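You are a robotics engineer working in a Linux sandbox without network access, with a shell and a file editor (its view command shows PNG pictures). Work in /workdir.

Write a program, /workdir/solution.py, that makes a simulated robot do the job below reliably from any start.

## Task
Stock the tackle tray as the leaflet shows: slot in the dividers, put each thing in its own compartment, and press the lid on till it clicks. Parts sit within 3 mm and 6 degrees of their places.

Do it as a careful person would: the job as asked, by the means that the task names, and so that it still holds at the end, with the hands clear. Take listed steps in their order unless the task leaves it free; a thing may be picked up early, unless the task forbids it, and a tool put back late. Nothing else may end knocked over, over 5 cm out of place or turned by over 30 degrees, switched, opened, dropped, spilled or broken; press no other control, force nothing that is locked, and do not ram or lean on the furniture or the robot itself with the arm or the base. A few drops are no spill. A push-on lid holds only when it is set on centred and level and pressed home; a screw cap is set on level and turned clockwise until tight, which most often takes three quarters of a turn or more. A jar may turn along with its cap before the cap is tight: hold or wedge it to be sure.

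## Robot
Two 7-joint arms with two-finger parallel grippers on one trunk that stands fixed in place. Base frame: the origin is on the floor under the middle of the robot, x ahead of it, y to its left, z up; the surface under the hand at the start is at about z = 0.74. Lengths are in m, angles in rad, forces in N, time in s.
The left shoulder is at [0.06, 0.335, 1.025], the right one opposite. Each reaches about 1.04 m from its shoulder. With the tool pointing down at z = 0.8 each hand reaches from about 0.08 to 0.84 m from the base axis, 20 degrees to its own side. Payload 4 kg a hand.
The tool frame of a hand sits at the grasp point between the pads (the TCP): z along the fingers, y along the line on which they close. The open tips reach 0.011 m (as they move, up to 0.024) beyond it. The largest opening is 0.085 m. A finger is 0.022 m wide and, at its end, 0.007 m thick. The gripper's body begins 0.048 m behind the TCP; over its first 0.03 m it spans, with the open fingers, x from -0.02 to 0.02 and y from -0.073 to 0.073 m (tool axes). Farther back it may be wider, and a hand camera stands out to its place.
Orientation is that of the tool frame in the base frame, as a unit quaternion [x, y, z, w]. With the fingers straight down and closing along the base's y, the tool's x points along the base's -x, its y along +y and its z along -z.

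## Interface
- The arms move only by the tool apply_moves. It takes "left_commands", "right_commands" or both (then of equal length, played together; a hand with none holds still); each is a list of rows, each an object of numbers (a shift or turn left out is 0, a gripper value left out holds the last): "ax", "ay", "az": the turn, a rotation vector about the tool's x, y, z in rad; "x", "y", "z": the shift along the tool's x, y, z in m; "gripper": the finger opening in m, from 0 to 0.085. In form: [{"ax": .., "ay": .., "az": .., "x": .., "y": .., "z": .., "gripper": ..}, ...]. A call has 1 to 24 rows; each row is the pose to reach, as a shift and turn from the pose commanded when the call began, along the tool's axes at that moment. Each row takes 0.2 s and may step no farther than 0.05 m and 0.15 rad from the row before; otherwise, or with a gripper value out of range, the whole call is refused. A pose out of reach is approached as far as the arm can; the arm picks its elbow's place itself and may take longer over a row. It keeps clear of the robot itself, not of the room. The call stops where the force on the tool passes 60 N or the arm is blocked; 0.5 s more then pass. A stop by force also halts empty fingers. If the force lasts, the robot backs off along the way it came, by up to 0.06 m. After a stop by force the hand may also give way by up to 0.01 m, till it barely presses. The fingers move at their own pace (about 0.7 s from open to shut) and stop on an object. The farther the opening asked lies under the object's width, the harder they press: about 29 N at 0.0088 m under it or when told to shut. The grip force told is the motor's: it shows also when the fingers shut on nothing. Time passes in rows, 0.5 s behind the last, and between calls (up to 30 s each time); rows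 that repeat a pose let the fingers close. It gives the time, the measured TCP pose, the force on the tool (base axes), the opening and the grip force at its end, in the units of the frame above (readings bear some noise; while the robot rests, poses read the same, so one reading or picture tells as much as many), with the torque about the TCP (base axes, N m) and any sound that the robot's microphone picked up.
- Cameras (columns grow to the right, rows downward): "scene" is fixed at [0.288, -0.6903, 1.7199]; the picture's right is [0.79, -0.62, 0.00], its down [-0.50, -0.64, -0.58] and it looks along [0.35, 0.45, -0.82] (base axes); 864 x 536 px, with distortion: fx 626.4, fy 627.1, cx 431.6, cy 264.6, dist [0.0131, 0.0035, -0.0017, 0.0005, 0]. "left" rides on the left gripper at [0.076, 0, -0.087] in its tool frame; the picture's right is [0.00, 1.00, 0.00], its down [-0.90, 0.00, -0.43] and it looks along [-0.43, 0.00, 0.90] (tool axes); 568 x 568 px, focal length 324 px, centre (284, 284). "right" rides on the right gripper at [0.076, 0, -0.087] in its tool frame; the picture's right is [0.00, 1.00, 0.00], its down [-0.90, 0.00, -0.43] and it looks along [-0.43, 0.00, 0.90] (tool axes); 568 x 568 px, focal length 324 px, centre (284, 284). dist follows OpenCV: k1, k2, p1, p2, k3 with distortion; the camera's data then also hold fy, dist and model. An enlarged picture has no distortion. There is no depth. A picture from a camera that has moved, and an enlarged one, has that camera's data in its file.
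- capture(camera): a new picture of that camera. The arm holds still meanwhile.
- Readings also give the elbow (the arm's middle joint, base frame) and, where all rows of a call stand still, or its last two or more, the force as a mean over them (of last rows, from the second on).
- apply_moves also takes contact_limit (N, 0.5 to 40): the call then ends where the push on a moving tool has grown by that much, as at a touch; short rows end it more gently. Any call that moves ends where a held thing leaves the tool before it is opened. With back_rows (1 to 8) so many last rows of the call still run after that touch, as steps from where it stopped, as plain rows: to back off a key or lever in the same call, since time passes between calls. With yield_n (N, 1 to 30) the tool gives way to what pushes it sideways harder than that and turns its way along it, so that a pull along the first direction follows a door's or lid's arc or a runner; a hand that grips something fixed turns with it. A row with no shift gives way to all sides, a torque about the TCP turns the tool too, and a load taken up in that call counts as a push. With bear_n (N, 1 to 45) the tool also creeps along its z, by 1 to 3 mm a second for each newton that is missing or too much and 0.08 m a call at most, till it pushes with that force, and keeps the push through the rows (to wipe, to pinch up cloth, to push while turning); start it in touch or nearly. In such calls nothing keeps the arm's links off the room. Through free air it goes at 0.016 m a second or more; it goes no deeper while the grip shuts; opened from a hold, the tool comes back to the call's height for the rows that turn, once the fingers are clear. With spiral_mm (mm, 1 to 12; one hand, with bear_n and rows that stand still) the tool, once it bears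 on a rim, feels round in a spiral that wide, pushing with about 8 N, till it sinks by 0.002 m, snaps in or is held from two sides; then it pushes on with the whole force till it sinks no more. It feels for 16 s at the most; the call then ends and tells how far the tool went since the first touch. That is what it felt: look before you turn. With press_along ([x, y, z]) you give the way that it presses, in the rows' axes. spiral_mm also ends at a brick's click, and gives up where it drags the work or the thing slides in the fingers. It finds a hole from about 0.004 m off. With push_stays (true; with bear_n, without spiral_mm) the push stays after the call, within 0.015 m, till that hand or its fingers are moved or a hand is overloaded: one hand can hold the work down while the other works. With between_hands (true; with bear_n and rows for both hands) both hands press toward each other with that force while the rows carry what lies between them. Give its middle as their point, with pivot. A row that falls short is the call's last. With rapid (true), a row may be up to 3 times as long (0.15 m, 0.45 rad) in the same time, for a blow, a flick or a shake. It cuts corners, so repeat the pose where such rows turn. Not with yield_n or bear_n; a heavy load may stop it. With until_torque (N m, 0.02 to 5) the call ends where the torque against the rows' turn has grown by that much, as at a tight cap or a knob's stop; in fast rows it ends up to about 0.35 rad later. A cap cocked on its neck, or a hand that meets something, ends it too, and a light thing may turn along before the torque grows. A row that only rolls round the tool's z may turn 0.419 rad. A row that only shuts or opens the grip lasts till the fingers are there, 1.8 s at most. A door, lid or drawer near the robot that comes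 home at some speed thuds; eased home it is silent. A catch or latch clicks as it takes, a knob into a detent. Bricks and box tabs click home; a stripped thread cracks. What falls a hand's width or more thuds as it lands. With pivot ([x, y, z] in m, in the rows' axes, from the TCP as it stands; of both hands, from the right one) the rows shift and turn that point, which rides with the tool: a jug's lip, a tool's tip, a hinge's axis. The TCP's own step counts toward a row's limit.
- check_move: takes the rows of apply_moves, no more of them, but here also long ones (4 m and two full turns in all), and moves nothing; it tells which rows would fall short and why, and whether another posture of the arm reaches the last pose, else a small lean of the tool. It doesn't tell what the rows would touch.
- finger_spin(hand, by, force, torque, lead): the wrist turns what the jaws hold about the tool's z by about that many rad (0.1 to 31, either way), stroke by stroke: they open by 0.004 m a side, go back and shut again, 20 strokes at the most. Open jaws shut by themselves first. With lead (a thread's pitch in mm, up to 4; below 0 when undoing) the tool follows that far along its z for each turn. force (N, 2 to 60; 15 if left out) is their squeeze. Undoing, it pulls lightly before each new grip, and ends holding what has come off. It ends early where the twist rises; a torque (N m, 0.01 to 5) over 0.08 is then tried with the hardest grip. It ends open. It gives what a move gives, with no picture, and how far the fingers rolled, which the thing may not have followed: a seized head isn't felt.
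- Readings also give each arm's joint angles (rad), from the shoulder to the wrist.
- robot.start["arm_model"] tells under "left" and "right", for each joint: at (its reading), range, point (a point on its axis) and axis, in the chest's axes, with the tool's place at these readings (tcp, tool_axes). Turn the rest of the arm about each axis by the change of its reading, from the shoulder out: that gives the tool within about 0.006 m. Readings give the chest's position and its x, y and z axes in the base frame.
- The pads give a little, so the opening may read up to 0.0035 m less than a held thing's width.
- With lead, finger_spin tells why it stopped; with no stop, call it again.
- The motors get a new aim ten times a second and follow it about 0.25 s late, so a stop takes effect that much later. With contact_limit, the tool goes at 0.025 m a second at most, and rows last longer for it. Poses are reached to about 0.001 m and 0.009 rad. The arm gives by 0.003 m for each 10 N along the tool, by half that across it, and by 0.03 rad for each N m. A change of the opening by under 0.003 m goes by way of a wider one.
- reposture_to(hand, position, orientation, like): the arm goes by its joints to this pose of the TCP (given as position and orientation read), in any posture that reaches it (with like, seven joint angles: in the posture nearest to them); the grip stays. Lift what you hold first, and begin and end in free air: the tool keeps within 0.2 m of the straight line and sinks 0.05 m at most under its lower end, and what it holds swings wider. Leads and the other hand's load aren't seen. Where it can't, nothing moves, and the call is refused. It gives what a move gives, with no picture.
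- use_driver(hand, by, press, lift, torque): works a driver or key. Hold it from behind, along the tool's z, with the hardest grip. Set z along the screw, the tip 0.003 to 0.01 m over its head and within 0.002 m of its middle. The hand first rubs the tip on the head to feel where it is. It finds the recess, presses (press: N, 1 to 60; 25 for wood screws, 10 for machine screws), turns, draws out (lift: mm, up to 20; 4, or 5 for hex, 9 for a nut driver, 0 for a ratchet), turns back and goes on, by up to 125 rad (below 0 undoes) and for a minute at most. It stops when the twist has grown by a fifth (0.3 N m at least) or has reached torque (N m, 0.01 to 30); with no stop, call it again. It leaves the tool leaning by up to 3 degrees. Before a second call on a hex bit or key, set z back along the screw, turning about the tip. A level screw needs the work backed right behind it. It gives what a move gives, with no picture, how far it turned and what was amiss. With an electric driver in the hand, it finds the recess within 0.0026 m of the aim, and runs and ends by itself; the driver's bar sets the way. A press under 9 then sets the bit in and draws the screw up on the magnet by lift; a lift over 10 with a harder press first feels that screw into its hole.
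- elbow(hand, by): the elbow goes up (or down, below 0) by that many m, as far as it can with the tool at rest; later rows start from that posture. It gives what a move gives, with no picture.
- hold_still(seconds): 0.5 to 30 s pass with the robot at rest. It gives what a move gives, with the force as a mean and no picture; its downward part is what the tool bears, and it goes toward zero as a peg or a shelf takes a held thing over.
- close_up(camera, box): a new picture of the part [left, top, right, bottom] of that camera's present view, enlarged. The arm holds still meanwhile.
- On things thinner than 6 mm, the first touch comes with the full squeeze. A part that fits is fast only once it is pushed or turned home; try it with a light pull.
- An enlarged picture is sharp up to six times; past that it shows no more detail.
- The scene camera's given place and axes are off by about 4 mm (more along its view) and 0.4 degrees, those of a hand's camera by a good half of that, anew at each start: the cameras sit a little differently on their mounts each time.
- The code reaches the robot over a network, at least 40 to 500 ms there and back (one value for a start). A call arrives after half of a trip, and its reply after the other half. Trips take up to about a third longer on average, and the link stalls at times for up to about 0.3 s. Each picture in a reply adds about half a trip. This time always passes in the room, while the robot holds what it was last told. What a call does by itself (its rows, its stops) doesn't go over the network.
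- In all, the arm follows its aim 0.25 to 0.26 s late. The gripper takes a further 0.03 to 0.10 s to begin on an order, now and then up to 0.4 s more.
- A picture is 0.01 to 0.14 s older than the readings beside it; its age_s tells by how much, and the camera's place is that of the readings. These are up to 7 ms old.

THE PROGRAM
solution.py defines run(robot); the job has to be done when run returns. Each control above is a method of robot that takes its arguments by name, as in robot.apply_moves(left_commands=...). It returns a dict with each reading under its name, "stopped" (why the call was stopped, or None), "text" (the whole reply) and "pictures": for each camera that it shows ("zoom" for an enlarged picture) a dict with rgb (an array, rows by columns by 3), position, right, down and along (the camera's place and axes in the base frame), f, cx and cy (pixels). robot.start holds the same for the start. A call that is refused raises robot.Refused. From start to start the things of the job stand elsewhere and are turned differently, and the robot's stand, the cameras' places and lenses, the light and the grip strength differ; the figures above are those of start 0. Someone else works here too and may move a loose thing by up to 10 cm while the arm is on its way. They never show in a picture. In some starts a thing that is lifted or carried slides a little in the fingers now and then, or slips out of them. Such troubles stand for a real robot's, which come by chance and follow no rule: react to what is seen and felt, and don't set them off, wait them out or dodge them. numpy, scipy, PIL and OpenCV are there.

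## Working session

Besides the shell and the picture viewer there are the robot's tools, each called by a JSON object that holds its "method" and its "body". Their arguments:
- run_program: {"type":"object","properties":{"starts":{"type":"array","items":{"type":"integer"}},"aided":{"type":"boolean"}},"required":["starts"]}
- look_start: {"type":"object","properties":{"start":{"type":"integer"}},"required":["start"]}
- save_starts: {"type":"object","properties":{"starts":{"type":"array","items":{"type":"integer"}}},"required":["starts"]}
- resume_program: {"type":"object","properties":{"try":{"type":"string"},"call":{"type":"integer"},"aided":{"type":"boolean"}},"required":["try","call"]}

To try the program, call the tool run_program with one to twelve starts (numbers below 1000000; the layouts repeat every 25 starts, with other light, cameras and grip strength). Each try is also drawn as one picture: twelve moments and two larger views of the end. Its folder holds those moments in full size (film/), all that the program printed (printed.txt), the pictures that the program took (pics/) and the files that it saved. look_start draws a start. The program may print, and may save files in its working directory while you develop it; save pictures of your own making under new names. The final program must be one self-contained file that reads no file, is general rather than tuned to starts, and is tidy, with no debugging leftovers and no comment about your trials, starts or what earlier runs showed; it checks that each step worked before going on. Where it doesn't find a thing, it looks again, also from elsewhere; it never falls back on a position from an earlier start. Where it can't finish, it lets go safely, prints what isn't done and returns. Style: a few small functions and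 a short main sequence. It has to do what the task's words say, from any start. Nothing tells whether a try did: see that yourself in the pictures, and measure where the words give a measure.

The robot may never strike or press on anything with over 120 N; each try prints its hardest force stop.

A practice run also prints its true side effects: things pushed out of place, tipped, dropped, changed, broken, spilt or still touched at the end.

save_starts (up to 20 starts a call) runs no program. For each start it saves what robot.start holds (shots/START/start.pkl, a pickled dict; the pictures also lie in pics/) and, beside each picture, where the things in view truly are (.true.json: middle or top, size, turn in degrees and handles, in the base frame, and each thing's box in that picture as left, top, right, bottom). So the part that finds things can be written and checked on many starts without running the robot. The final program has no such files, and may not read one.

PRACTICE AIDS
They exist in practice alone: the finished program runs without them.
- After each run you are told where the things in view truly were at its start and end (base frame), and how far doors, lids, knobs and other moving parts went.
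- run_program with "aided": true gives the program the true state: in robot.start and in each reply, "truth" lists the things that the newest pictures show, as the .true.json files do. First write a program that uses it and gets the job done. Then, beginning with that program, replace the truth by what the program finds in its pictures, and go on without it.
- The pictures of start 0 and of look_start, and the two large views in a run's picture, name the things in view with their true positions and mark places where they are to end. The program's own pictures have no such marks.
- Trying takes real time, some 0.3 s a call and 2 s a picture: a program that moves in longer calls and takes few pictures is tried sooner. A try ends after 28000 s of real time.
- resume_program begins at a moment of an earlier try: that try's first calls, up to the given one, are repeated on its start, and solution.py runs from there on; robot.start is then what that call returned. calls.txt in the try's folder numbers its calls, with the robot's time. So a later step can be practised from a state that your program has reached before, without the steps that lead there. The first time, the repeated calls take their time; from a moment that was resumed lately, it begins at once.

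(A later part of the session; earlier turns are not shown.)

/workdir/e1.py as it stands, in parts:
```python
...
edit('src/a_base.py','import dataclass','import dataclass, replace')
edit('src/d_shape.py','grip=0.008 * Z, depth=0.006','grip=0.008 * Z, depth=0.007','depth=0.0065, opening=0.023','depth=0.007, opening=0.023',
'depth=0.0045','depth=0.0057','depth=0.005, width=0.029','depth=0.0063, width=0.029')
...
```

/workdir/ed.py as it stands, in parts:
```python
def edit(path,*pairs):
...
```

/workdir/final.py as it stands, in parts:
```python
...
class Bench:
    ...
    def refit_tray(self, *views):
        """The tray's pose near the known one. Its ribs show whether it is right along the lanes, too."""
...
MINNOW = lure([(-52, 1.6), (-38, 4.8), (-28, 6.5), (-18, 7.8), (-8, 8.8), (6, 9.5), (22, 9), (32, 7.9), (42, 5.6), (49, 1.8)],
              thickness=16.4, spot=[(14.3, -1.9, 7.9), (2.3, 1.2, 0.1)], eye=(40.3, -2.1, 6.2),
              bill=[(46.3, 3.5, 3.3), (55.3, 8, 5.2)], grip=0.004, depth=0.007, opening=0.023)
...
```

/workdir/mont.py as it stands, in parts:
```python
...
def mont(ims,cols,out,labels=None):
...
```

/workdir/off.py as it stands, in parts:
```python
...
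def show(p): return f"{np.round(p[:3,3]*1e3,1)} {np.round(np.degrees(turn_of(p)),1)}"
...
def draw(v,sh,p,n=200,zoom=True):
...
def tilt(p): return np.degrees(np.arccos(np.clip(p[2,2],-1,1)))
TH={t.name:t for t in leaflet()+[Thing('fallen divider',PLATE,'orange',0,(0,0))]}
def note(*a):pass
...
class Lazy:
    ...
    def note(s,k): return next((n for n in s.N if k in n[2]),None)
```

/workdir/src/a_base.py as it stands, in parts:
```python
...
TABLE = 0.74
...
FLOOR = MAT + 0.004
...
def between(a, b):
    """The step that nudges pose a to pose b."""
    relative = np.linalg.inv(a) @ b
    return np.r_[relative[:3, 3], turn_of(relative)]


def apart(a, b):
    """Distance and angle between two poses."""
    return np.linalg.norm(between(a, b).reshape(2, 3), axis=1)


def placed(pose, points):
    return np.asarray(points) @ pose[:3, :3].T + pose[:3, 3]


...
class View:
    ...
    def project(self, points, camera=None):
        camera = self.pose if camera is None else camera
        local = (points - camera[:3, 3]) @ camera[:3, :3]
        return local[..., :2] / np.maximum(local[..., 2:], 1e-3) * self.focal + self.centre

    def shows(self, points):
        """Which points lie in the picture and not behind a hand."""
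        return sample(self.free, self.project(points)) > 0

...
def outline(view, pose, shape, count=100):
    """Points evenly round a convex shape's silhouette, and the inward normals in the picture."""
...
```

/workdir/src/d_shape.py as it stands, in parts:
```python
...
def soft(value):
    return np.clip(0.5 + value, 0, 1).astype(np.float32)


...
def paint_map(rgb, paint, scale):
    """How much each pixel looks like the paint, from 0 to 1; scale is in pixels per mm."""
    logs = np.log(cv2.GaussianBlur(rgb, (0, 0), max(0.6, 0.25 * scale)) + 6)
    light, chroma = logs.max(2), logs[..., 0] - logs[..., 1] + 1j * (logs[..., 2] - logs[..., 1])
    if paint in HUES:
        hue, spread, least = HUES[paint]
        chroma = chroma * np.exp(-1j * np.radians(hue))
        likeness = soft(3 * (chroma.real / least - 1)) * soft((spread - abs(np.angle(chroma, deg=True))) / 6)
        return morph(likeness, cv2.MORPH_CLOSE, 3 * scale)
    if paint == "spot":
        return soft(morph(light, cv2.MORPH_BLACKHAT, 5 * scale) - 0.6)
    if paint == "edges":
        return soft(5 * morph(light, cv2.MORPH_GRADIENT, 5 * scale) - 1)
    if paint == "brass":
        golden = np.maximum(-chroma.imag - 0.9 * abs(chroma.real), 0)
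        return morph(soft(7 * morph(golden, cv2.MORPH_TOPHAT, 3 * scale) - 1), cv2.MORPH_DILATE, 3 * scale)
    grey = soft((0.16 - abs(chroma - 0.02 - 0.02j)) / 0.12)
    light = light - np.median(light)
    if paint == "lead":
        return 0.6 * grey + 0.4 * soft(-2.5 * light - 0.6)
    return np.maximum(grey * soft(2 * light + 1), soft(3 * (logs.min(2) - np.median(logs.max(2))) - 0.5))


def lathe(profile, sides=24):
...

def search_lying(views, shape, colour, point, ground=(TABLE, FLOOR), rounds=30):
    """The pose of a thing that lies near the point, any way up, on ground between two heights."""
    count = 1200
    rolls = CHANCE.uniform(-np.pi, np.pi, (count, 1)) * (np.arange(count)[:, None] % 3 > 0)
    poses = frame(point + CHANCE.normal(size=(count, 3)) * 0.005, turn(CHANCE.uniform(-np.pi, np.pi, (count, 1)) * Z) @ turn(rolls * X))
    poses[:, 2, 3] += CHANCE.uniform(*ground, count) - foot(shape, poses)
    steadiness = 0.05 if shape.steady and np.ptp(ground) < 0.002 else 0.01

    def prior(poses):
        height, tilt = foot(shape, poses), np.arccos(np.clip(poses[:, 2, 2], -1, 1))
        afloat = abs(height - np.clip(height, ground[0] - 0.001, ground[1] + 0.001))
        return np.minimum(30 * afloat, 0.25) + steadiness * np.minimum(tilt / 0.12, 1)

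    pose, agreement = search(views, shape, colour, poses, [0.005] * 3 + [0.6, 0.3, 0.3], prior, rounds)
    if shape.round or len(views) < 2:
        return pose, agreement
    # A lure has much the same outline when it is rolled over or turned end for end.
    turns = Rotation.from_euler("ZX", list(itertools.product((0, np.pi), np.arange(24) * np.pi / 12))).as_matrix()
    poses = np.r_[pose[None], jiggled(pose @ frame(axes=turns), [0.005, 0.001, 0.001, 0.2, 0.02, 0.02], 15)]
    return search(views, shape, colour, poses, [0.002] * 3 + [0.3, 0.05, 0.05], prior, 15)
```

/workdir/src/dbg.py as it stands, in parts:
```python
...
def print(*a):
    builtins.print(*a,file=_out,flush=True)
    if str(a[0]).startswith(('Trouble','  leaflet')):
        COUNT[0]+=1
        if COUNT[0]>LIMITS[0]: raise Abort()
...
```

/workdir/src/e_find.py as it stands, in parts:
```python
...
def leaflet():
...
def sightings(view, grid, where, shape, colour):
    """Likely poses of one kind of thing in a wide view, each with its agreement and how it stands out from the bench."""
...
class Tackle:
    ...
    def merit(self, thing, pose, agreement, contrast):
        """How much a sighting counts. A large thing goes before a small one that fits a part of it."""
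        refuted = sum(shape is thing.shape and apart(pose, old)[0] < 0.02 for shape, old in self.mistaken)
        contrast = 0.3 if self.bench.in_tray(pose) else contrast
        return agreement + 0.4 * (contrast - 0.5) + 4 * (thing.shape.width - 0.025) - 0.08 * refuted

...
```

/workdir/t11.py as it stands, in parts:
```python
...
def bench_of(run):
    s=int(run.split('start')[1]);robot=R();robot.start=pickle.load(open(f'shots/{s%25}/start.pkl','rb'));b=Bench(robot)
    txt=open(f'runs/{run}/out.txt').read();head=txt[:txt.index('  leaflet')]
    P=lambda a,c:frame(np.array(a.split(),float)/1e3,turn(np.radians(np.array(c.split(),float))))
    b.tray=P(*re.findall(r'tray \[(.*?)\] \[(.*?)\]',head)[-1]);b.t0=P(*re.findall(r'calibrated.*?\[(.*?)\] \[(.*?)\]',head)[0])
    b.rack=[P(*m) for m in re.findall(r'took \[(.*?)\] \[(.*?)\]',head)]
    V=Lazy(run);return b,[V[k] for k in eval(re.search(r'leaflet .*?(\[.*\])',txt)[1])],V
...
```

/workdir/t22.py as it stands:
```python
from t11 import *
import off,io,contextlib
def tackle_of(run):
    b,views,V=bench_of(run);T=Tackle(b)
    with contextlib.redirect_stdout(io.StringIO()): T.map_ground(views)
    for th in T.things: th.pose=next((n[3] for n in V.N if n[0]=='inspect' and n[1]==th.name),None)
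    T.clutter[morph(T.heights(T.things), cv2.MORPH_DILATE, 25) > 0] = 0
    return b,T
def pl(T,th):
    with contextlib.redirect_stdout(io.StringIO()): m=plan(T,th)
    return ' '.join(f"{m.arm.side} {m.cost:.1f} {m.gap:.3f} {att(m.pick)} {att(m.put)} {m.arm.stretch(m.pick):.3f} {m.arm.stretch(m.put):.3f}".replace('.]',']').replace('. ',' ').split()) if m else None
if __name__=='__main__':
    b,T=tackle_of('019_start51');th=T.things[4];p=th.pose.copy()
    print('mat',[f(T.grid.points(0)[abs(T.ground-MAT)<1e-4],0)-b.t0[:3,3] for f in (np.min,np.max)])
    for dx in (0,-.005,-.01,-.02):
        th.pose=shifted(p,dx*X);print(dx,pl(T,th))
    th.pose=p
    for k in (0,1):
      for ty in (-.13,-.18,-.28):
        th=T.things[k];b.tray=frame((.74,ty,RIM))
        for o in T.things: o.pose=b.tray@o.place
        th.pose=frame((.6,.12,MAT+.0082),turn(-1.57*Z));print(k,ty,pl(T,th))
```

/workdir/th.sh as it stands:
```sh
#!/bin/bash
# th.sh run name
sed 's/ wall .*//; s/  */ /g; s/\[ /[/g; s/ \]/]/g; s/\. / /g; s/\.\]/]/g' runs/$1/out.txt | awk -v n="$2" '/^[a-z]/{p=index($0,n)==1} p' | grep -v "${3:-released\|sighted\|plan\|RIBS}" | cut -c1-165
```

View /workdir/view/a.jpg

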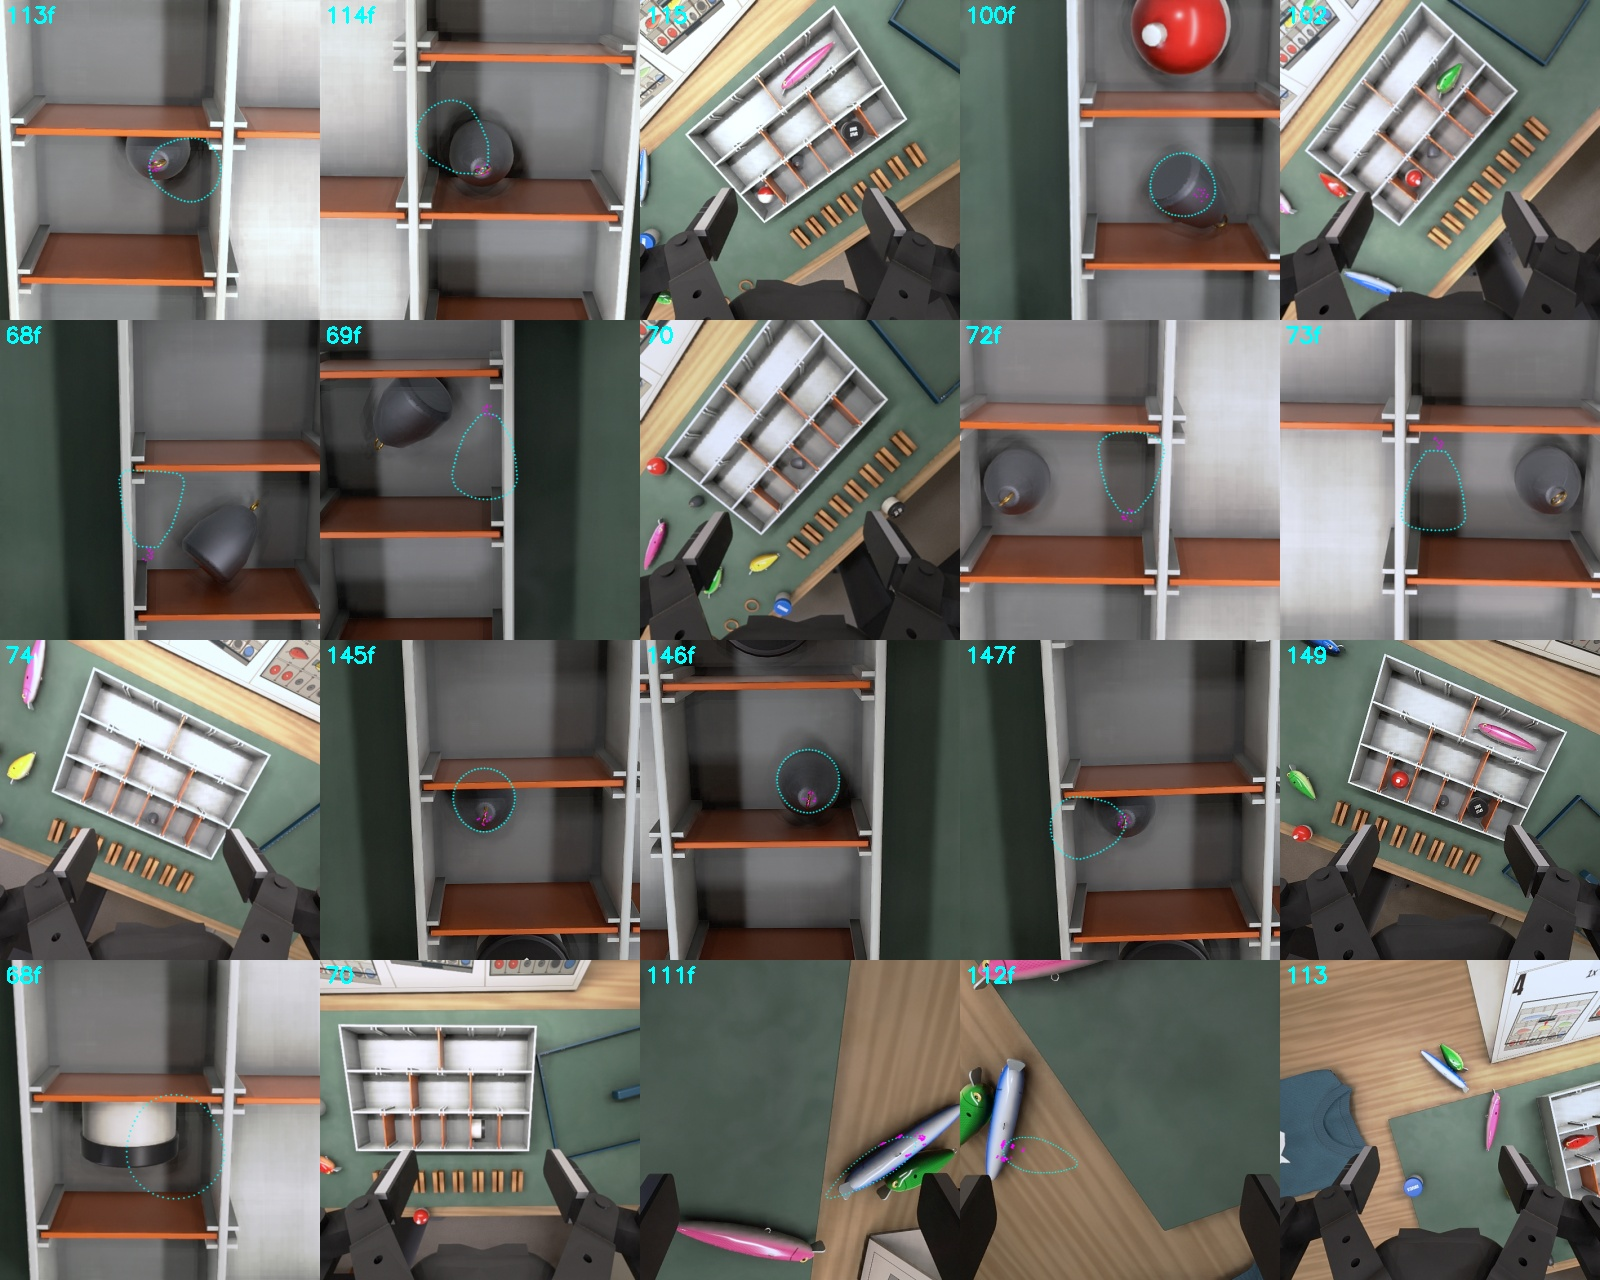

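```bash
cd /workdir && for a in "225 second" "230 second" "233 second" "240 first" "226 second" "236 second" "227 first"; do set -- $a; echo == $1; ./th.sh 046_start$1 "$2 sinker" "released\|RIBS\|slid\|plan\|track" | grep -A100 DROP | grep "error\|drag" | head -6 | cut -c1-110; done; cat t11.py | head -20; cat > t30.py <<'E'
from t22 import *
b,T=tackle_of('046_start226');V=Lazy('046_start226');v=V[113]
for p,a,c in sightings(v,T.grid,np.ones(T.grid.shape,bool),MINNOW,'blue'): print(show(p),a,c,T.merit(T.things[0],p,a,c))
E
python t30.py; grep "sighted green" runs/046_start226/out.txt
```

```text
== 225
 error 12.6 1.7 [-7 10.5 1.26 -0.84 -1.71 89.82]
 drag right 0 [617 -158 803] [-60 0 0] 1 [10.44 7.09 -0] 0.0 [-0.84 -0.44 -1.03] [0.9 -0.3 1]
 error 12.3 0.3 [-6.86 10.25 1.14 -0.23 -0.28 147.59]
 drag right 0 [617 -158 803] [-60 0 0] 1 [10.19 6.95 -0] 0.0 [-0.27 0.31 -1.13] [0.6 0 0.6]
 error 12.7 0.6 [-6.89 10.61 1.14 -0.91 0.03 169.85]
 drag right 0 [617 -158 803] [-60 0 0] 1 [10.55 6.98 -0] 0.0 [0.28 -0.72 -1.05] [-0.4 0.1 0.4]
== 230
 error 12.2 0.5 [9.3 7.88 1.06 -0.27 -0.43 -21.56]
 drag right 0 [613 -105 804] [45 0 6] 1 [7.82 -9.36 -0] 0.0 [-0.13 0.74 -0.93] [-0.2 -0.6 0.7]
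 error 13.9 0.2 [10.58 9.08 1 0.01 0.2 -54.67]
 drag right 0 [613 -106 803] [45 3 6] 1 [9.04 -10.61 -0] 0.0 [-0.3 0.33 -0.82] [-0.5 -1.3 0.6]
 error 15.1 0.2 [11 10.34 0.52 -0.23 -0.15 135.53]
 drag right 0 [614 -111 803] [60 6 6] 1 [10.38 -10.96 -0] 0.0 [0.12 0.51 -0.54] [0.5 -1.1 -0.3]
== 233
 error 13.8 1.9 [3.84 13.22 2.12 -1.38 -1.39 66.47]
 drag right 0 [612 -161 804] [76 0 0] 1 [13.26 -3.7 -0] 0.0 [-1.2 -0.14 -2.2] [-0.1 0.1 1.2]
 error 14.9 1.9 [4.48 14.26 1.65 -1.05 -1.7 73.93]
 drag right 0 [611 -160 803] [76 0 0] 1 [14.31 -4.31 -0] 0.0 [-2.26 0.67 -1.43] [-0.2 0.3 0.7]
 error 14.2 0.2 [5.23 13.21 1.51 0.24 -0.01 -71.92]
 drag right 0 [612 -160 803] [76 0 0] 1 [13.26 -5.09 -0] 0.0 [0.82 1.13 -1.4] [0.2 0.2 0.8]
== 240
 error 13.1 0.4 [-0.78 13.09 1.05 -0.46 -0.11 91.97]
 drag right 0 [564 -257 803] [89 0 0] 1 [13.1 0.61 -0] 0.0 [0.48 -0.74 -1.06] [-0.2 0.2 1.5]
 error 12.5 0.3 [-1.41 12.38 1.43 -0.16 0.21 45.09]
 drag right 0 [565 -258 803] [89 0 0] 1 [12.4 1.25 -0] 0.0 [-0.55 -0.37 -1.23] [-0.5 -0.9 0]
 error 7.7 0.1 [-1.29 7.59 1.28 -0.01 0.11 45.25]
 drag right 0.01456 [568 -257 803] [-76 -3 -0] 1 [7.61 1.19 -0] 0.0 [-0.05 0.1 -8.11] [-0.1 0.1 0.4]
== 226
 error 8.3 1.5 [4.8 6.79 1.41 0.77 -1.32 -2.52]
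 drag right 0 [672 -201 803] [60 0 0] 1 [6.78 -4.82 -0] 0.0 [-0.03 -0.12 -1.47] [0.8 0.5 0]
 error 0.2 0.6 [0.24 -0.01 1.15 -0.18 -0.6 -9.96]
== 236
 error 10.2 0.7 [4.09 -9.38 2 0.41 -0.65 -55.86]
 drag right 0 [631 -146 804] [104 -3 0] 1 [-9.43 -3.97 -0] 0.0 [-0.36 0.47 -1.99] [-0.2 0.2 0.1]
 error 1.7 1.6 [0.22 -1.7 1.5 -2.29 0.13 156.8]
== 227
 error 17.5 1.4 [-5.52 16.57 2.35 1.99 0.25 -160.22]
 drag right 0 [665 -207 804] [-75 -3 -0] 1 [16.6 5.45 -0] 0.0 [-0.24 1.03 -2.68] [0.4 0.7 0.5]
 error 8.0 108.6 [-3.08 7.35 -0.01 -57.46 133.47 -104.38]
 drag right 0 [666 -207 800] [-75 0 0] 1 [7.37 3.05 0] 0.0 [-0.49 -0.23 -1.16] [0.5 0.4 0.5]
 error 0.5 110.0 [-0.26 0.38 0.16 51.2 -134.12 100.29]
 drag right 0.010400000000000001 [673 -204 801] [-60 0 0] 1 [0.38 0.25 -0] 0.0 [0.14 -0.07 -3] [0.7 0.5 0.3]
from off import *
import re
class R: pass
def bench_of(run):
    s=int(run.split('start')[1]);robot=R();robot.start=pickle.load(open(f'shots/{s%25}/start.pkl','rb'));b=Bench(robot)
    txt=open(f'runs/{run}/out.txt').read();head=txt[:txt.index('  leaflet')]
    P=lambda a,c:frame(np.array(a.split(),float)/1e3,turn(np.radians(np.array(c.split(),float))))
    b.tray=P(*re.findall(r'tray \[(.*?)\] \[(.*?)\]',head)[-1]);b.t0=P(*re.findall(r'calibrated.*?\[(.*?)\] \[(.*?)\]',head)[0])
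    b.rack=[P(*m) for m in re.findall(r'took \[(.*?)\] \[(.*?)\]',head)]
    V=Lazy(run);return b,[V[k] for k in eval(re.search(r'leaflet .*?(\[.*\])',txt)[1])],V
if __name__=='__main__':
  ims=[]
  for run in sorted(glob.glob('runs/016*')):
    b,views,V=bench_of(run[5:]);T=Tackle(b);T.map_ground(views)
    im=u8(np.dstack([T.wood*200,T.mat*200,T.clutter*255]));dots(im,T.grid.cells(placed(b.t0,[(.17,.2,0),(.17,0,0),(.26,.2,0)]))[:,::-1],(255,255,255),6);cont(im,T.ground>.78,(255,255,0));ims.append(small(im[400:,380:860][::-1,::-1],300))
  mont(ims,4,'view/a.jpg')
[746.  200.1 764. ] [-41.4  -6.3 135. ] 0.249447768773832 0.3100853 0.14948188742617574
[720.  204.1 761.1] [-47.9 -54.5 144.1] 0.2282515631080671 0.26923537 0.11194570914516884
[909.9  95.1 752.8] [54.1 26.  25.7] 0.667502795184363 0.74147373 0.7400922934062372
[810.1  43.5 764.1] [ 41.2  -2.8 -25. ] 0.48802783935839367 0.9763726 0.6545768851595564
  sighted green crankbait 1.01 [918.4  93.7 752. ] [ -0.29  -0.79 -95.95]
```

```bash
cd /workdir && cat src/c_div.py
```

```text
# ---------------------------------------------------------------- dividers

DIVIDER_HALF = np.array([0.02865, 0.001, 0.017])
DIVIDER = box(-DIVIDER_HALF, DIVIDER_HALF)
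DIVIDER_TOP = along_lines([[(-0.026, 0, 0.017), (0.026, 0, 0.017)]], 0.002)
HOLDER = box((-0.021, -0.011, 0), (0.021, 0.011, 0))                                   # in which one stands in the rack
RACK_SPOTS = [(-0.17, 0), (-0.17, -0.11), (-0.17, 0.11), (-0.17, -0.2)]                # to look at, from the tray
TRAY_SPOTS = [(-0.03, 0.06), (0.03, -0.06)]
SLOTS = [(-1, 2), (-1, 1), (0, 1), (-1, 0), (1, 0), (-1, -1), (0, -1), (-1, -2)]      # lane, slot
FLIPS = frame(axes=turn(np.pi * np.eye(4, 3)))                                         # turns that leave one as it is
UPRIGHTS = FLIPS @ frame(axes=turn(np.pi / 2 * X))


def slot_place(lane, slot):
    return frame((lane * LANE, slot * SLOT, FLOOR + DIVIDER_HALF[2] - RIM))


def orange(rgb):
    red, green, blue = np.moveaxis(cv2.GaussianBlur(rgb, (0, 0), 0.8), -1, 0)
    return ((red > 2.0 * green + 4) & (red > 2.5 * blue) & (green > blue + 0.05 * red)).astype(np.float32)


def match_divider(view, pose, reach):
    if reach > 0.0015:
        return match_outline(view, orange(view.rgb), pose, DIVIDER, reach, 0.15)
    return match_outline(view, view.rgb, pose, DIVIDER, reach, 4)


def match_divider_top(view, pose, reach):
    return match_strips(view, view.rgb[..., 0].copy(), pose, DIVIDER_TOP, 0.002, reach, 2)


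def spot_dividers(bench, view):
    """Rough poses of the dividers that stand outside the tray."""
    return [frame(pose[:3, 3] * [1, 1, 0] + (MAT + DIVIDER_HALF[2]) * Z, turn(wrap(2 * bearing(pose[:, 0])) / 2 * Z))
            for pose, length in find_blobs(view, orange(view.rgb), MAT + 0.022, 3e-5) if 0.045 < length < 0.09 and not bench.in_tray(pose)]


def fit_divider_top(view, pose):
    pose, count = fit_pose(match_divider_top, [view], pose, LEVEL, (0.005, 0.002))
    return pose if count > 12 else None


def standing_dividers(bench):
    """Look along the rack and give the poses of the dividers that seem to stand in it, from the left."""
    for x, y in RACK_SPOTS:
        bench.right.face(placed(bench.tray, (x, y, 0)), 0.22, slant=-0.2)
        view, standing = bench.right.snap(), []
        for rough in spot_dividers(bench, view) + bench.rack:
            pose = fit_divider_top(view, rough)
            for known in (standing, bench.rack):
                if pose is not None and all(apart(pose, other)[0] > 0.015 for other in known):
                    known.append(pose)
        yield from sorted(standing, key=lambda pose: -pose[1, 3])


def top_holds(bench, place):
    """The tool's poses in the frame of a divider whose top it pinches, leaning at least as reach to the place demands."""
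    holds = pinch(0.003 * Z, attitude(0, np.outer(np.arange(0, 0.6, 0.03), -Y)), 0)
    return holds[bench.right.reaches(shifted(bench.tray @ place @ holds, 0.07 * Z)).argmax():]


def end_holds():
    """The same with the fingers' corners on a divider's ends, leaning so that the hand can turn it from flat to upright."""
    axes = attitude(np.pi / 2, np.outer(np.linspace(0.7, 0.98, 5), X))
    return pinch([0, 0.003, DIVIDER_HALF[2] - 0.005] - 0.011 * axes[:, :, 0], axes, PLATE.width)


def edge_holds(across, play):
    """The tool's poses in a lying divider's frame that pinch it across, within some play about its middle.

    Only the corners of leaning pads reach so low."""
    angles = itertools.product(play * np.array([0, -11, 11]), np.outer((-1, 1), (0.58, 0.68, 0.8, 0.95)).flat)
    axes = Rotation.from_euler("ZY", list(angles)).as_matrix() @ attitude(0)
    corners = np.outer(sorted(np.linspace(-play, play, 9), key=abs), X)
    holds = pinch(corners[:, None] - low_corner(axes), axes, np.linalg.norm(across))
    return frame(axes=turn(swing(Y, across))) @ np.concatenate(holds)


def take_from_rack(bench, hold):
    """Take the next divider that a close look shows standing in the rack; tells whether there was one."""
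    arm = bench.right
    for rough in standing_dividers(bench):
        arm.travel(shifted(rough @ hold, 0.04 * Z), gap=0.016)
        pose = fit_divider_top(arm.snap(rough[:3, 3], 0.09), rough)
        if pose is None: print('  NOT CONFIRMED',show(rough),len(LOG)-1)
        if pose is not None:
            arm.move(shifted(pose @ hold, 0.02 * Z))
            arm.home_in(shifted(pose @ hold, 0.02 * Z))
            arm.take(pose @ hold, 2 * DIVIDER_HALF[1])
            print('  took',show(pose),round(arm.gap*1e3,1),between(pose@hold,arm.pose)*1e3)
            return True
    return False


def find_stray(tackle, slotted, spots):
    """A divider that has fallen, or None. Its compartment is the stretch of lane that the slotted ones leave it."""
    bench = tackle.bench
    for spot in spots:
        bench.watch(bench.left)
        bench.right.face(placed(bench.tray, (*spot, 0)), 0.3, slant=-0.2)
        view, inside, others = bench.right.snap(), spot in TRAY_SPOTS, [bench.tray @ slot_place(*where) for where in slotted]
        view.hide([placed(other, DIVIDER * [1, 3, 1]) for other in others])
        mask = paint_map(view.rgb, "peach", 1) if inside else orange(view.rgb)      # it looks paler in the white tray
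        for pose, length in find_blobs(view, mask, MAT + 0.012, 1e-4):
            stray = Thing("fallen divider", PLATE, "peach" if inside else "orange", 0, (0, 0), pose, doubted=True)
            if (0.033 < length < 0.09 and bench.in_tray(pose) == inside and tackle.inspect(stray)
                    and all(apart(stray.pose, other)[0] > 0.003 for other in others)):
                x, y = between(bench.tray, stray.pose)[:2] / (LANE, SLOT)
                stray.lane, ends = round(x), sorted([-3, 3] + [slot for lane, slot in slotted if lane == round(x)])
                stray.span = next((span for span in zip(ends, ends[1:]) if span[0] < y < span[1] and abs(x) < 1.5), (0, 0))
                return stray
    return None


def best_pinch(arm, relief, poses, width):
    """The easiest of these pinches on a fallen divider, as a move that has no end yet."""
    gap, barred = max(width + 0.006, 0.016), ~arm.serves(poses) | (abs(poses[:, 2, 1]) > 0.65)
    costs = np.dot((1000, 100), relief.sweep(poses, gap, width)) + 3 * awkwardness(arm, poses) + 100 * barred
    return Move(costs.min(), arm, gap, poses[costs.argmin()], None)


def best_hold(arm, relief, pose, tops):
    """The easiest hold with which a divider that lies so can go into its slot: (move, hold, width).

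    Pads that come askew onto its faces set it straight as they shut."""
    ways = [(hold, 2 * DIVIDER_HALF[1], skew) for hold in tops[::3] for skew in np.linspace(-0.45, 0.45, 7)]
    found = []
    for hold, width, skew in ways + [(hold, PLATE.width, 0) for hold in end_holds()]:
        move = best_pinch(arm, relief, cocked(pose @ UPRIGHTS, 0.01 * Z, 0, skew * X) @ hold, width)
        found.append((move.cost + 12 * hold[2, 2] + 20 * skew ** 2, move, hold, width))
    return min(found, key=lambda way: way[0])[1:]


def bring_into_clear(tackle, stray, relief):
    """Lift a fallen divider by its edges and lay it on the open mat, or else draw it to where there is more room."""
    arm, diagonal, ways = tackle.bench.right, np.ptp(PLATE.hull, axis=0) * [1, 1, 0], []
    for across, play in ((diagonal * Y, 0.011), (diagonal * X, 0.011), (diagonal * [1, 0.96, 0], 0)):
        width = np.linalg.norm(across)
        ways.append((best_pinch(arm, relief, np.concatenate(stray.pose @ FLIPS[:, None] @ edge_holds(across, play)), width), width))
    move, width = min(ways, key=lambda way: way[0].cost + 4 * (way[1] > 1.1 * PLATE.width))
    print('  lift',round(move.cost,1),width,att(move.pick))
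    if move.cost < 6 + 2 * stray.moves:
        beds = frame(relief.free_spot() + 0.002 * Z, turn(np.outer(np.arange(12) * np.pi / 12, Z)))
        puts = [best_pinch(arm, relief, bed @ FLIPS @ np.linalg.inv(stray.pose) @ move.pick, width) for bed in beds]
        move.put = puts[np.argmin([put.cost + best_hold(arm, relief, bed, [])[0].cost for put, bed in zip(puts, beds)])].pick
        print('  put',att(move.put))
        carry(tackle.bench, stray, replace(move, pick=move.pick @ frame(0.004 * Z)), width)
    else:
        drag(tackle, stray, stray if tackle.bench.in_tray(stray.pose) else None)


def take_stray(tackle, stray, tops):
    """Take a fallen divider, bringing it into the clear first if need be; gives the hold."""
    for stray.moves in range(4):
        if abs(stray.pose[2, 2]) > 0.996:       # it lies flat, and both fingers have to reach the ground
            stray.pose = frame(stray.pose[:3, 3], turn(bearing(stray.pose[:, 0]) * Z))
        relief = Relief(tackle, stray)
        move, hold, width = best_hold(tackle.bench.right, relief, stray.pose, tops)
        print('  fallen',round(move.cost,1),width,att(move.pick))
        if move.cost < 13 + 2 * stray.moves:
            pick_up(tackle.bench, stray, move, width)
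            return hold @ np.linalg.inv(move.pick) @ move.arm.pose if width == PLATE.width else hold
        bring_into_clear(tackle, stray, relief)
        if not tackle.inspect(stray):
            break
    raise Trouble("the fallen divider could not be taken")


def measure_hold(bench, hold, by_ends):
    """The tool's pose in the frame of the divider that it holds, as the cameras see it."""
    arm = bench.right
    pose = arm.pose @ np.linalg.inv(hold)
    views = bench.two_views(arm, pose[:3, 3], 0.1)
    leeway = [0.001, 0.001, 0.005, 0.05, 0.1, 0.03] if by_ends else [0.005, 0.0001, 0.005, 0.002, 0.1, 0.002]
    pose, count = fit_pose(match_divider, views[1:], pose, leeway, (0.008, 0.004, 0.002, 0.0006, 0.0006))
    if by_ends:                   # it may also have tipped between the pads, which the hand's own camera shows
        pose, _ = fit_pose(match_divider, views, pose, leeway, (0.0015, 0.0015, 0.0006))
    print('  in hand',between(arm.pose @ np.linalg.inv(hold),pose)*1e3,count,[v.n for v in views],'tray',show(bench.tray))
    if count < 40:
        raise Trouble("the divider is not in the fingers")
    return np.linalg.inv(pose) @ arm.pose


def enter_slot(bench, place, hold, by_ends):
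    """Dip one corner of the held divider into its groove, and level it so that the other follows."""
    arm = bench.right

    def at(x, z, tilt=0.0):
        return cocked(bench.tray @ place, -DIVIDER_HALF * [1, 0, 1], (x, 0, z), -tilt * Y) @ hold

    bench.watch(arm.other)
    arm.travel(at(0.0012, 0.052, 0.14))
    for _ in range(5):
        arm.move(at(0.0012, 0.052, 0.14), at(0.0012, 0.042, 0.14), pace=0.005)
        believed, hold = hold, measure_hold(bench, hold, by_ends)
        if by_ends and apart(believed, hold)[1] > 0.06:
            continue
        arm.home_in(at(0.0012, 0.04, 0.14))
        if (arm.feel(at(0.0012, 0.04, 0.14), at(0.0012, 0.0325, 0.14), limit=3, pace=0.001)
                and arm.feel(at(-0.001, 0.0325, 0.14), at(-0.0012, 0.031), at(-0.0007, 0.027), limit=6, pace=0.001)
                and (by_ends or push_home(arm, at(-0.0007, 0)))):
            return arm.release(arm.gap + 0.01)
        print('  BLOCKED',(arm.pose-at(0,0))[:3,3]*1e3,extra(arm))
        arm.move(shifted(arm.aim, (at(0, 0.045) - arm.aim)[2, 3] * Z), pace=0.005, rest=0)
    raise Trouble("the divider does not go into its slot")


def push_home(arm, home):
    """Push a divider down its grooves; tells whether the tool got to the pose at which it stands on the floor."""
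    for limit in (8, 15):
        arm.feel(shifted(home, -0.005 * Z), limit=limit, pace=0.003)
        print('  seat',(arm.pose-home)[:3,3]*1e3,extra(arm))
        if (arm.pose - home)[2, 3] < 0.0015 + limit / 15000:
            return True
    return False


def press_down(bench, place):
    """Press home a divider that was let go at the top of its grooves."""
    arm, home = bench.right, bench.tray @ place @ pinch(DIVIDER_HALF * Z, attitude(np.pi / 2), 0.01)
    arm.travel(shifted(arm.eased(home), 0.035 * Z), gap=0.01)
    push_home(arm, arm.eased(home))
    arm.face(home[:3, 3], 0.15)


def is_slotted(bench, place):
    """Whether a divider stands in the place, as the right hand's camera sees it from where it is."""
    view = bench.right.snap()
    bench.tray = bench.refit_tray(view)
    pose = fit_divider_top(view, bench.tray @ place)
    print('  check',view.n,None if pose is None else between(bench.tray @ place,pose)*1e3)
    return pose is not None and (apart(pose, bench.tray @ place) < TOLERANCE).all()


def slot_divider(tackle, count):
    """Put the next divider into its slot, so many being in already."""
    bench, place, stray = tackle.bench, slot_place(*SLOTS[count]), None
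    tops = top_holds(bench, place)
    print('divider',count)
    bench.watch(bench.left)
    if bench.upset:               # one that slipped may have dropped into its slot, or be in the way in the tray
        bench.right.face((bench.tray @ place)[:3, 3], 0.15)
        if is_slotted(bench, place):
            return
        stray = find_stray(tackle, SLOTS[:count], TRAY_SPOTS)
    if stray is None and take_from_rack(bench, tops[0]):
        hold = tops[0]
    else:
        tackle.chart()
        stray = stray or find_stray(tackle, SLOTS[:count], RACK_SPOTS + TRAY_SPOTS + BESIDE_TRAY[:4])
        if stray is None:
            raise Trouble("no divider was found")
        hold = take_stray(tackle, stray, tops)
    by_ends = bench.right.gap > DIVIDER_HALF[0]
    enter_slot(bench, place, hold, by_ends)
    if by_ends:
        press_down(bench, place)
    if not is_slotted(bench, place):
        raise Trouble("the divider does not stand in its slot")
```

```bash
cd /workdir && cat ed.py && python - <<'E'
from ed import edit
edit('src/d_shape.py',
'def search_lying(views, shape, colour, point, ground=(TABLE, FLOOR), rounds=30):','def search_lying(views, shape, colour, point, ground=(TABLE, FLOOR), rounds=30, scatter=0.005):',
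'CHANCE.normal(size=(count, 3)) * 0.005, turn','CHANCE.normal(size=(count, 3)) * scatter, turn')
E
cat > t31.py <<'E'
from t22 import *
import copy
from multiprocessing import Pool
def through(v,opening):
    v=copy.copy(v);m=np.zeros_like(v.free);cv2.fillConvexPoly(m,cv2.convexHull(v.project(opening).astype(np.int32)),1);v.free=v.free&m;return v
def job(a):
    run,k=a;run='046_start%d'%run
    b,_,V=bench_of(run);N=V.note(k);th=TH[N[1]];views=[V[i] for i in N[2]];out=[];ims=[]
    b.tray=b.refit_tray(*views)
    for host in sorted(leaflet(),key=lambda h:apart(b.tray@h.place,N[3])[0])[:3]:
        c=host.compartment;mid=c.mean(0);opening=placed(b.tray,(c-0.001*np.sign(c-mid))*[1,1,0]-0.002*Z)
        vs=[through(v,opening) for v in views]
        p,a=search_lying(vs,th.shape,th.colour,(b.tray@host.place)[:3,3],(FLOOR,FLOOR),scatter=np.ptp(c,axis=0)/5)
        share=np.mean([v.shows(placed(p,outline(v,p,th.shape.hull)[0])).mean() for v in vs])
        out.append(f"{run[-3:]} {k} {th.name} in {host.name}: {between(b.tray@host.place,p)[:3]*1e3} t{tilt(p):.0f} {a.ravel()} {share:.2f} -> {a.mean(0)/share}")
        if not ims: ims=[draw(v,th.shape,p,200,False) for v in views]
    return out,ims
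R_=Pool(4).map(job,[(228,113),(231,100),(242,68),(248,72),(230,147),(240,68)])
for o,_ in R_: print('\n'.join(o))
mont(sum([i for _,i in R_],[]),6,'view/a.jpg')
E
nproc; time python t31.py
```

```text
def edit(path,*pairs):
    s=open(path).read()
    for a,b in zip(pairs[::2],pairs[1::2]):
        if isinstance(a,tuple):
            assert s.count(a[0])==1,(path,a[0],s.count(a[0]))
            i=s.index(a[0]);j=s.index(a[1],i+1) if a[1] else len(s);s=s[:i]+b+s[j:]
        else:
            assert s.count(a)==1,(path,a,s.count(a));s=s.replace(a,b)
    open(path,'w').write(s)
2
  RIBS [68, 69] [0.54, 0.54, 0.35, 0.22, 0.29, 0.22, 0.0]
  RIBS [147, 148] [0.0, 0.0, 0.0, 0.49, 0.0, 0.49, 0.0]
228 113 first sinker in first sinker: [  5.65 -17.69   2.4 ] t33 [0.78 0.48 0.83 0.56] 1.00 -> [0.81 0.52]
228 113 first sinker in second bobber: [ -0.74 -20.67  -3.14] t71 [0.34 0.47 0.51 0.58] 0.94 -> [0.46 0.56]
228 113 first sinker in yellow crankbait: [30.97 13.55  4.53] t66 [0.12 0.18 0.34 0.41] 0.74 -> [0.31 0.39]
231 100 first sinker in first sinker: [ -2.68 -18.86   1.42] t88 [0.79 0.43 0.55 0.43] 0.96 -> [0.7  0.45]
231 100 first sinker in second sinker: [  6.6  -18.87   2.14] t56 [0.33 0.27 0.51 0.61] 0.61 -> [0.69 0.73]
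231 100 first sinker in second bobber: [ -6.27 -20.19  -0.7 ] t62 [0.51 0.43 0.41 0.41] 0.65 -> [0.71 0.64]
242 68 first sinker in first sinker: [-8.16  0.69 -1.16] t106 [0.54 0.69 0.47 0.62] 0.89 -> [0.57 0.74]
242 68 first sinker in second bobber: [  3.67 -18.47  -4.54] t105 [-0.17  0.31  0.59  0.61] 0.84 -> [0.25 0.55]
242 68 first sinker in second sinker: [  8.08 -19.25  -0.6 ] t0 [0.12 0.11 0.12 0.22] 0.24 -> [0.51 0.68]
248 72 second sinker in second sinker: [-0.93 15.66  1.22] t1 [0.72 0.83 0.6  0.81] 1.00 -> [0.66 0.82]
248 72 second sinker in yellow crankbait: [-30.52   6.18   3.9 ] t68 [0.31 0.44 0.12 0.11] 0.78 -> [0.28 0.35]
248 72 second sinker in first sinker: [ -4.03 -20.38   3.41] t68 [0.48 0.44 0.21 0.27] 0.61 -> [0.57 0.58]
230 147 second sinker in second sinker: [ 4.64 11.21  0.65] t0 [0.32 0.59 0.64 0.71] 0.91 -> [0.53 0.71]
230 147 second sinker in first sinker: [  4.05 -19.91   3.93] t53 [0.37 0.39 0.39 0.6 ] 0.87 -> [0.43 0.57]
230 147 second sinker in split shot pot: [-12.09   1.1   -1.38] t0 [0.17 0.3  0.   0.  ] 0.17 -> [0.51 0.92]
240 68 split shot pot in split shot pot: [ -0.25 -12.19  -0.62] t0 [0.44 0.4  0.44 0.42] 0.91 -> [0.48 0.45]
240 68 split shot pot in swivel pot: [  3.83 -11.24  -0.64] t0 [0.15 0.13 0.1  0.35] 0.42 -> [0.31 0.58]
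240 68 split shot pot in second sinker: [ -2.3  -13.25   7.21] t67 [0.45 0.5  0.36 0.34] 0.80 -> [0.51 0.52]
real	0m7.845s
user	0m13.047s
sys	0m0.903s
```

View /workdir/view/a.jpg

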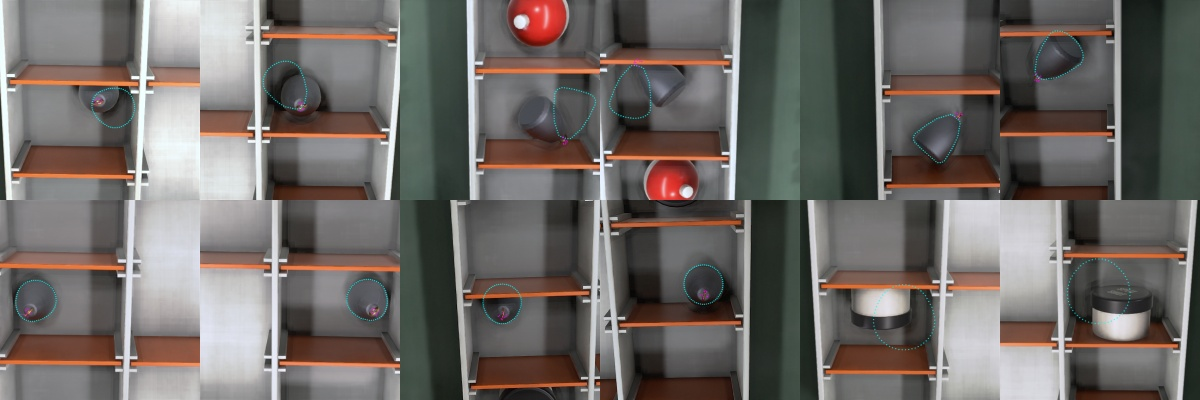

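```bash
cd /workdir && python - <<'E'
from ed import edit
edit('src/d_shape.py',
'''    light = light - np.median(light)
    if paint == "lead":
        return 0.6 * grey + 0.4 * soft(-2.5 * light - 0.6)
''','''    light = light - np.median(light)
    if paint == "grey":
        return 0.6 * grey
    if paint == "lead":
        return 0.6 * grey + 0.4 * soft(-2.5 * light - 0.6)
''')
E
sed -i 's/search_lying(vs,th.shape,th.colour/search_lying(vs,th.shape,th.colour.replace("lead","grey")/; s/(240,68)\]/(240,68)]+EXTRA/; s/^def through/EXTRA=[eval(a) for a in sys.argv[1:]]\ndef through/' t31.py; for a in "226 second_bobber" "235 second_bobber" "236 swivel" "242 swivel" "233 yellow" "233 split"; do set -- $a; echo == $a; ./th.sh 046_start$1 "${2/_/ }" | grep -A100 DROP | grep "inspect" | head -3; done;  python t31.py
```

```text
== 226 second_bobber
 inspect right [189, 190] [673.8 -118.4 769.2] [77.91 -85.93 -18.33] tilt 115 moved [-17.7 -1.64 9.25] [0.41 0.46 0.48 0.51]
 inspect right [192, 193] [663.2 -119.5 767.5] [-30.67 -72.71 92] tilt 69 moved [2.17 -1.51 7.41] [0.82 0.89 0.82 0.98]
 inspect right [194, 195] [670.3 -114.4 768.4] [41.41 6.48 -129.2] tilt 33 moved [7.05 5.06 0.93] [0.91 1.04 0.99 0.99]
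== 235 second_bobber
 inspect right [72, 73] [567.4 -61 769.6] [123.81 -125.62 -9.13] tilt 173 moved [-24.26 4.09 9.58] [0.35 0.98 0.36 0.98]
 inspect right [74, 75] [555.7 -65.1 768.4] [176.58 -23.74 1.58] tilt 178 moved [-11.62 -4.02 -1.2] [0.37 0.5 0.4 0.58]
 inspect right [77, 78] [584.8 -68.1 767.9] [-80.81 -91.08 63.48] tilt 111 moved [0 -0.51 10] [0.4 0.85 0.46 1]
== 236 swivel
 inspect right [79, 80] [606.9 -245.3 771.2] [-143.96 33.84 11.43] tilt 147 moved [-0.29 -11.92 11.19] [0.26 0.67 0.36 0.7]
 inspect right [82, 83] [635.9 -243.7 770.1] [-85.48 -6.83 -3.66] tilt 86 moved [0.49 1.2 3.01] [0.32 1.1 0.44 1.1]
 inspect right [84, 85] [630.5 -244.3 770.4] [-86.29 -3.44 2.37] tilt 86 moved [-5.44 -0.53 0.28] [0.4 1.08 0.51 1.08]
== 242 swivel
 inspect right [194, 195] [582.2 -342.1 772] [-92.49 -75.81 54.73] tilt 112 moved [-10.61 -6.35 12.03] [0.16 0.62 0.17 0.51]
 inspect right [197, 198] [564.8 -339.5 769.2] [-56.7 73.04 -67.73] tilt 86 moved [2.55 0.03 7.33] [0.4 1.04 0.46 1.09]
 inspect right [199, 200] [563.4 -338 769.4] [79.72 54.18 81.14] tilt 86 moved [-1.43 1.42 0.15] [0.36 0.94 0.45 1.09]
== 233 yellow
 inspect right [113, 114] [688.2 -116.2 765.4] [4.05 -119.91 111.47] tilt 93 moved [-5.19 27.23 5.41] [0.37 0.61 0.08 0.64]
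 inspect right [126, 127] [685 -117.5 772.8] [-28.86 76.7 125.7] tilt 64 moved [-5.51 -5.69 9.95] [0.62 0.9 0.34 0.92]
 inspect right [128, 129] [615.9 40.1 762.4] [47.29 42.66 88.35] tilt 57 moved [-3.11 -5 -2.28] [0.7 0.97 0.63 0.96]
== 233 split
 inspect right [144, 145] [633.6 -196.2 771.8] [40.95 36.56 77.15] tilt 50 moved [3.27 4.71 11.81] [0.45 0.77 0.48 0.76]
 inspect right [146, 147] [630.1 -197.4 773.1] [41.22 37.88 71.47] tilt 52 moved [-3.45 -1.24 1.28] [0.46 0.76 0.44 0.75]
 inspect right [148, 149] [624.5 -197.6 769.8] [-54.08 71.71 -59.08] tilt 85 moved [-5.61 -0.11 -3.28] [0.36 1.03 0.27 1.08]
  RIBS [68, 69] [0.54, 0.54, 0.35, 0.22, 0.29, 0.22, 0.0]
  RIBS [147, 148] [0.0, 0.0, 0.0, 0.49, 0.0, 0.49, 0.0]
228 113 first sinker in first sinker: [ 11.84 -11.22   1.21] t1 [0.35 0.39 0.38 0.95] 0.78 -> [0.47 0.87]
228 113 first sinker in second bobber: [ -2.11 -20.16  -1.58] t75 [-0.08  0.49  0.32  0.57] 0.92 -> [0.13 0.58]
228 113 first sinker in yellow crankbait: [30.92 13.3   4.63] t63 [0.26 0.18 0.23 0.41] 0.73 -> [0.33 0.4 ]
231 100 first sinker in first sinker: [ 7.41 15.64  2.56] t78 [0.35 0.42 0.36 0.46] 0.99 -> [0.36 0.45]
231 100 first sinker in second sinker: [  7.45 -19.03   0.98] t83 [0.18 0.24 0.11 0.65] 0.61 -> [0.23 0.73]
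231 100 first sinker in second bobber: [-6.75 20.   -0.99] t64 [0.32 0.62 0.16 0.34] 0.74 -> [0.32 0.64]
242 68 first sinker in first sinker: [-7.07  1.76 -1.63] t105 [0.59 0.71 0.36 0.53] 0.92 -> [0.51 0.67]
242 68 first sinker in second bobber: [ -1.09 -18.29  -2.77] t88 [-0.09  0.41  0.35  0.52] 0.81 -> [0.16 0.57]
242 68 first sinker in second sinker: [  7.87 -18.81  -0.78] t0 [0.07 0.11 0.04 0.21] 0.24 -> [0.23 0.67]
248 72 second sinker in second sinker: [-0.97 15.65  1.24] t1 [0.39 0.84 0.42 0.81] 1.00 -> [0.41 0.82]
248 72 second sinker in yellow crankbait: [-30.52   7.82   3.46] t70 [0.28 0.45 0.28 0.12] 0.89 -> [0.32 0.32]
248 72 second sinker in first sinker: [-6.54 -4.53  3.03] t69 [0.17 0.39 0.21 0.15] 0.65 -> [0.29 0.42]
230 147 second sinker in second sinker: [ 4.67 11.26  0.57] t0 [0.09 0.58 0.39 0.72] 0.91 -> [0.26 0.71]
230 147 second sinker in first sinker: [ 0.72 16.76  0.36] t86 [0.16 0.21 0.37 0.46] 0.97 -> [0.27 0.35]
230 147 second sinker in split shot pot: [-11.88  -7.22  -0.89] t0 [0.07 0.33 0.   0.  ] 0.17 -> [0.2  0.96]
240 68 split shot pot in split shot pot: [8.34 0.52 0.45] t0 [0.25 0.41 0.23 0.67] 0.82 -> [0.29 0.66]
240 68 split shot pot in swivel pot: [4.58 6.96 8.26] t137 [0.17 0.15 0.22 0.38] 0.41 -> [0.47 0.64]
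240 68 split shot pot in second sinker: [-2.25  4.25  7.95] t112 [0.23 0.42 0.3  0.84] 0.98 -> [0.27 0.64]
```

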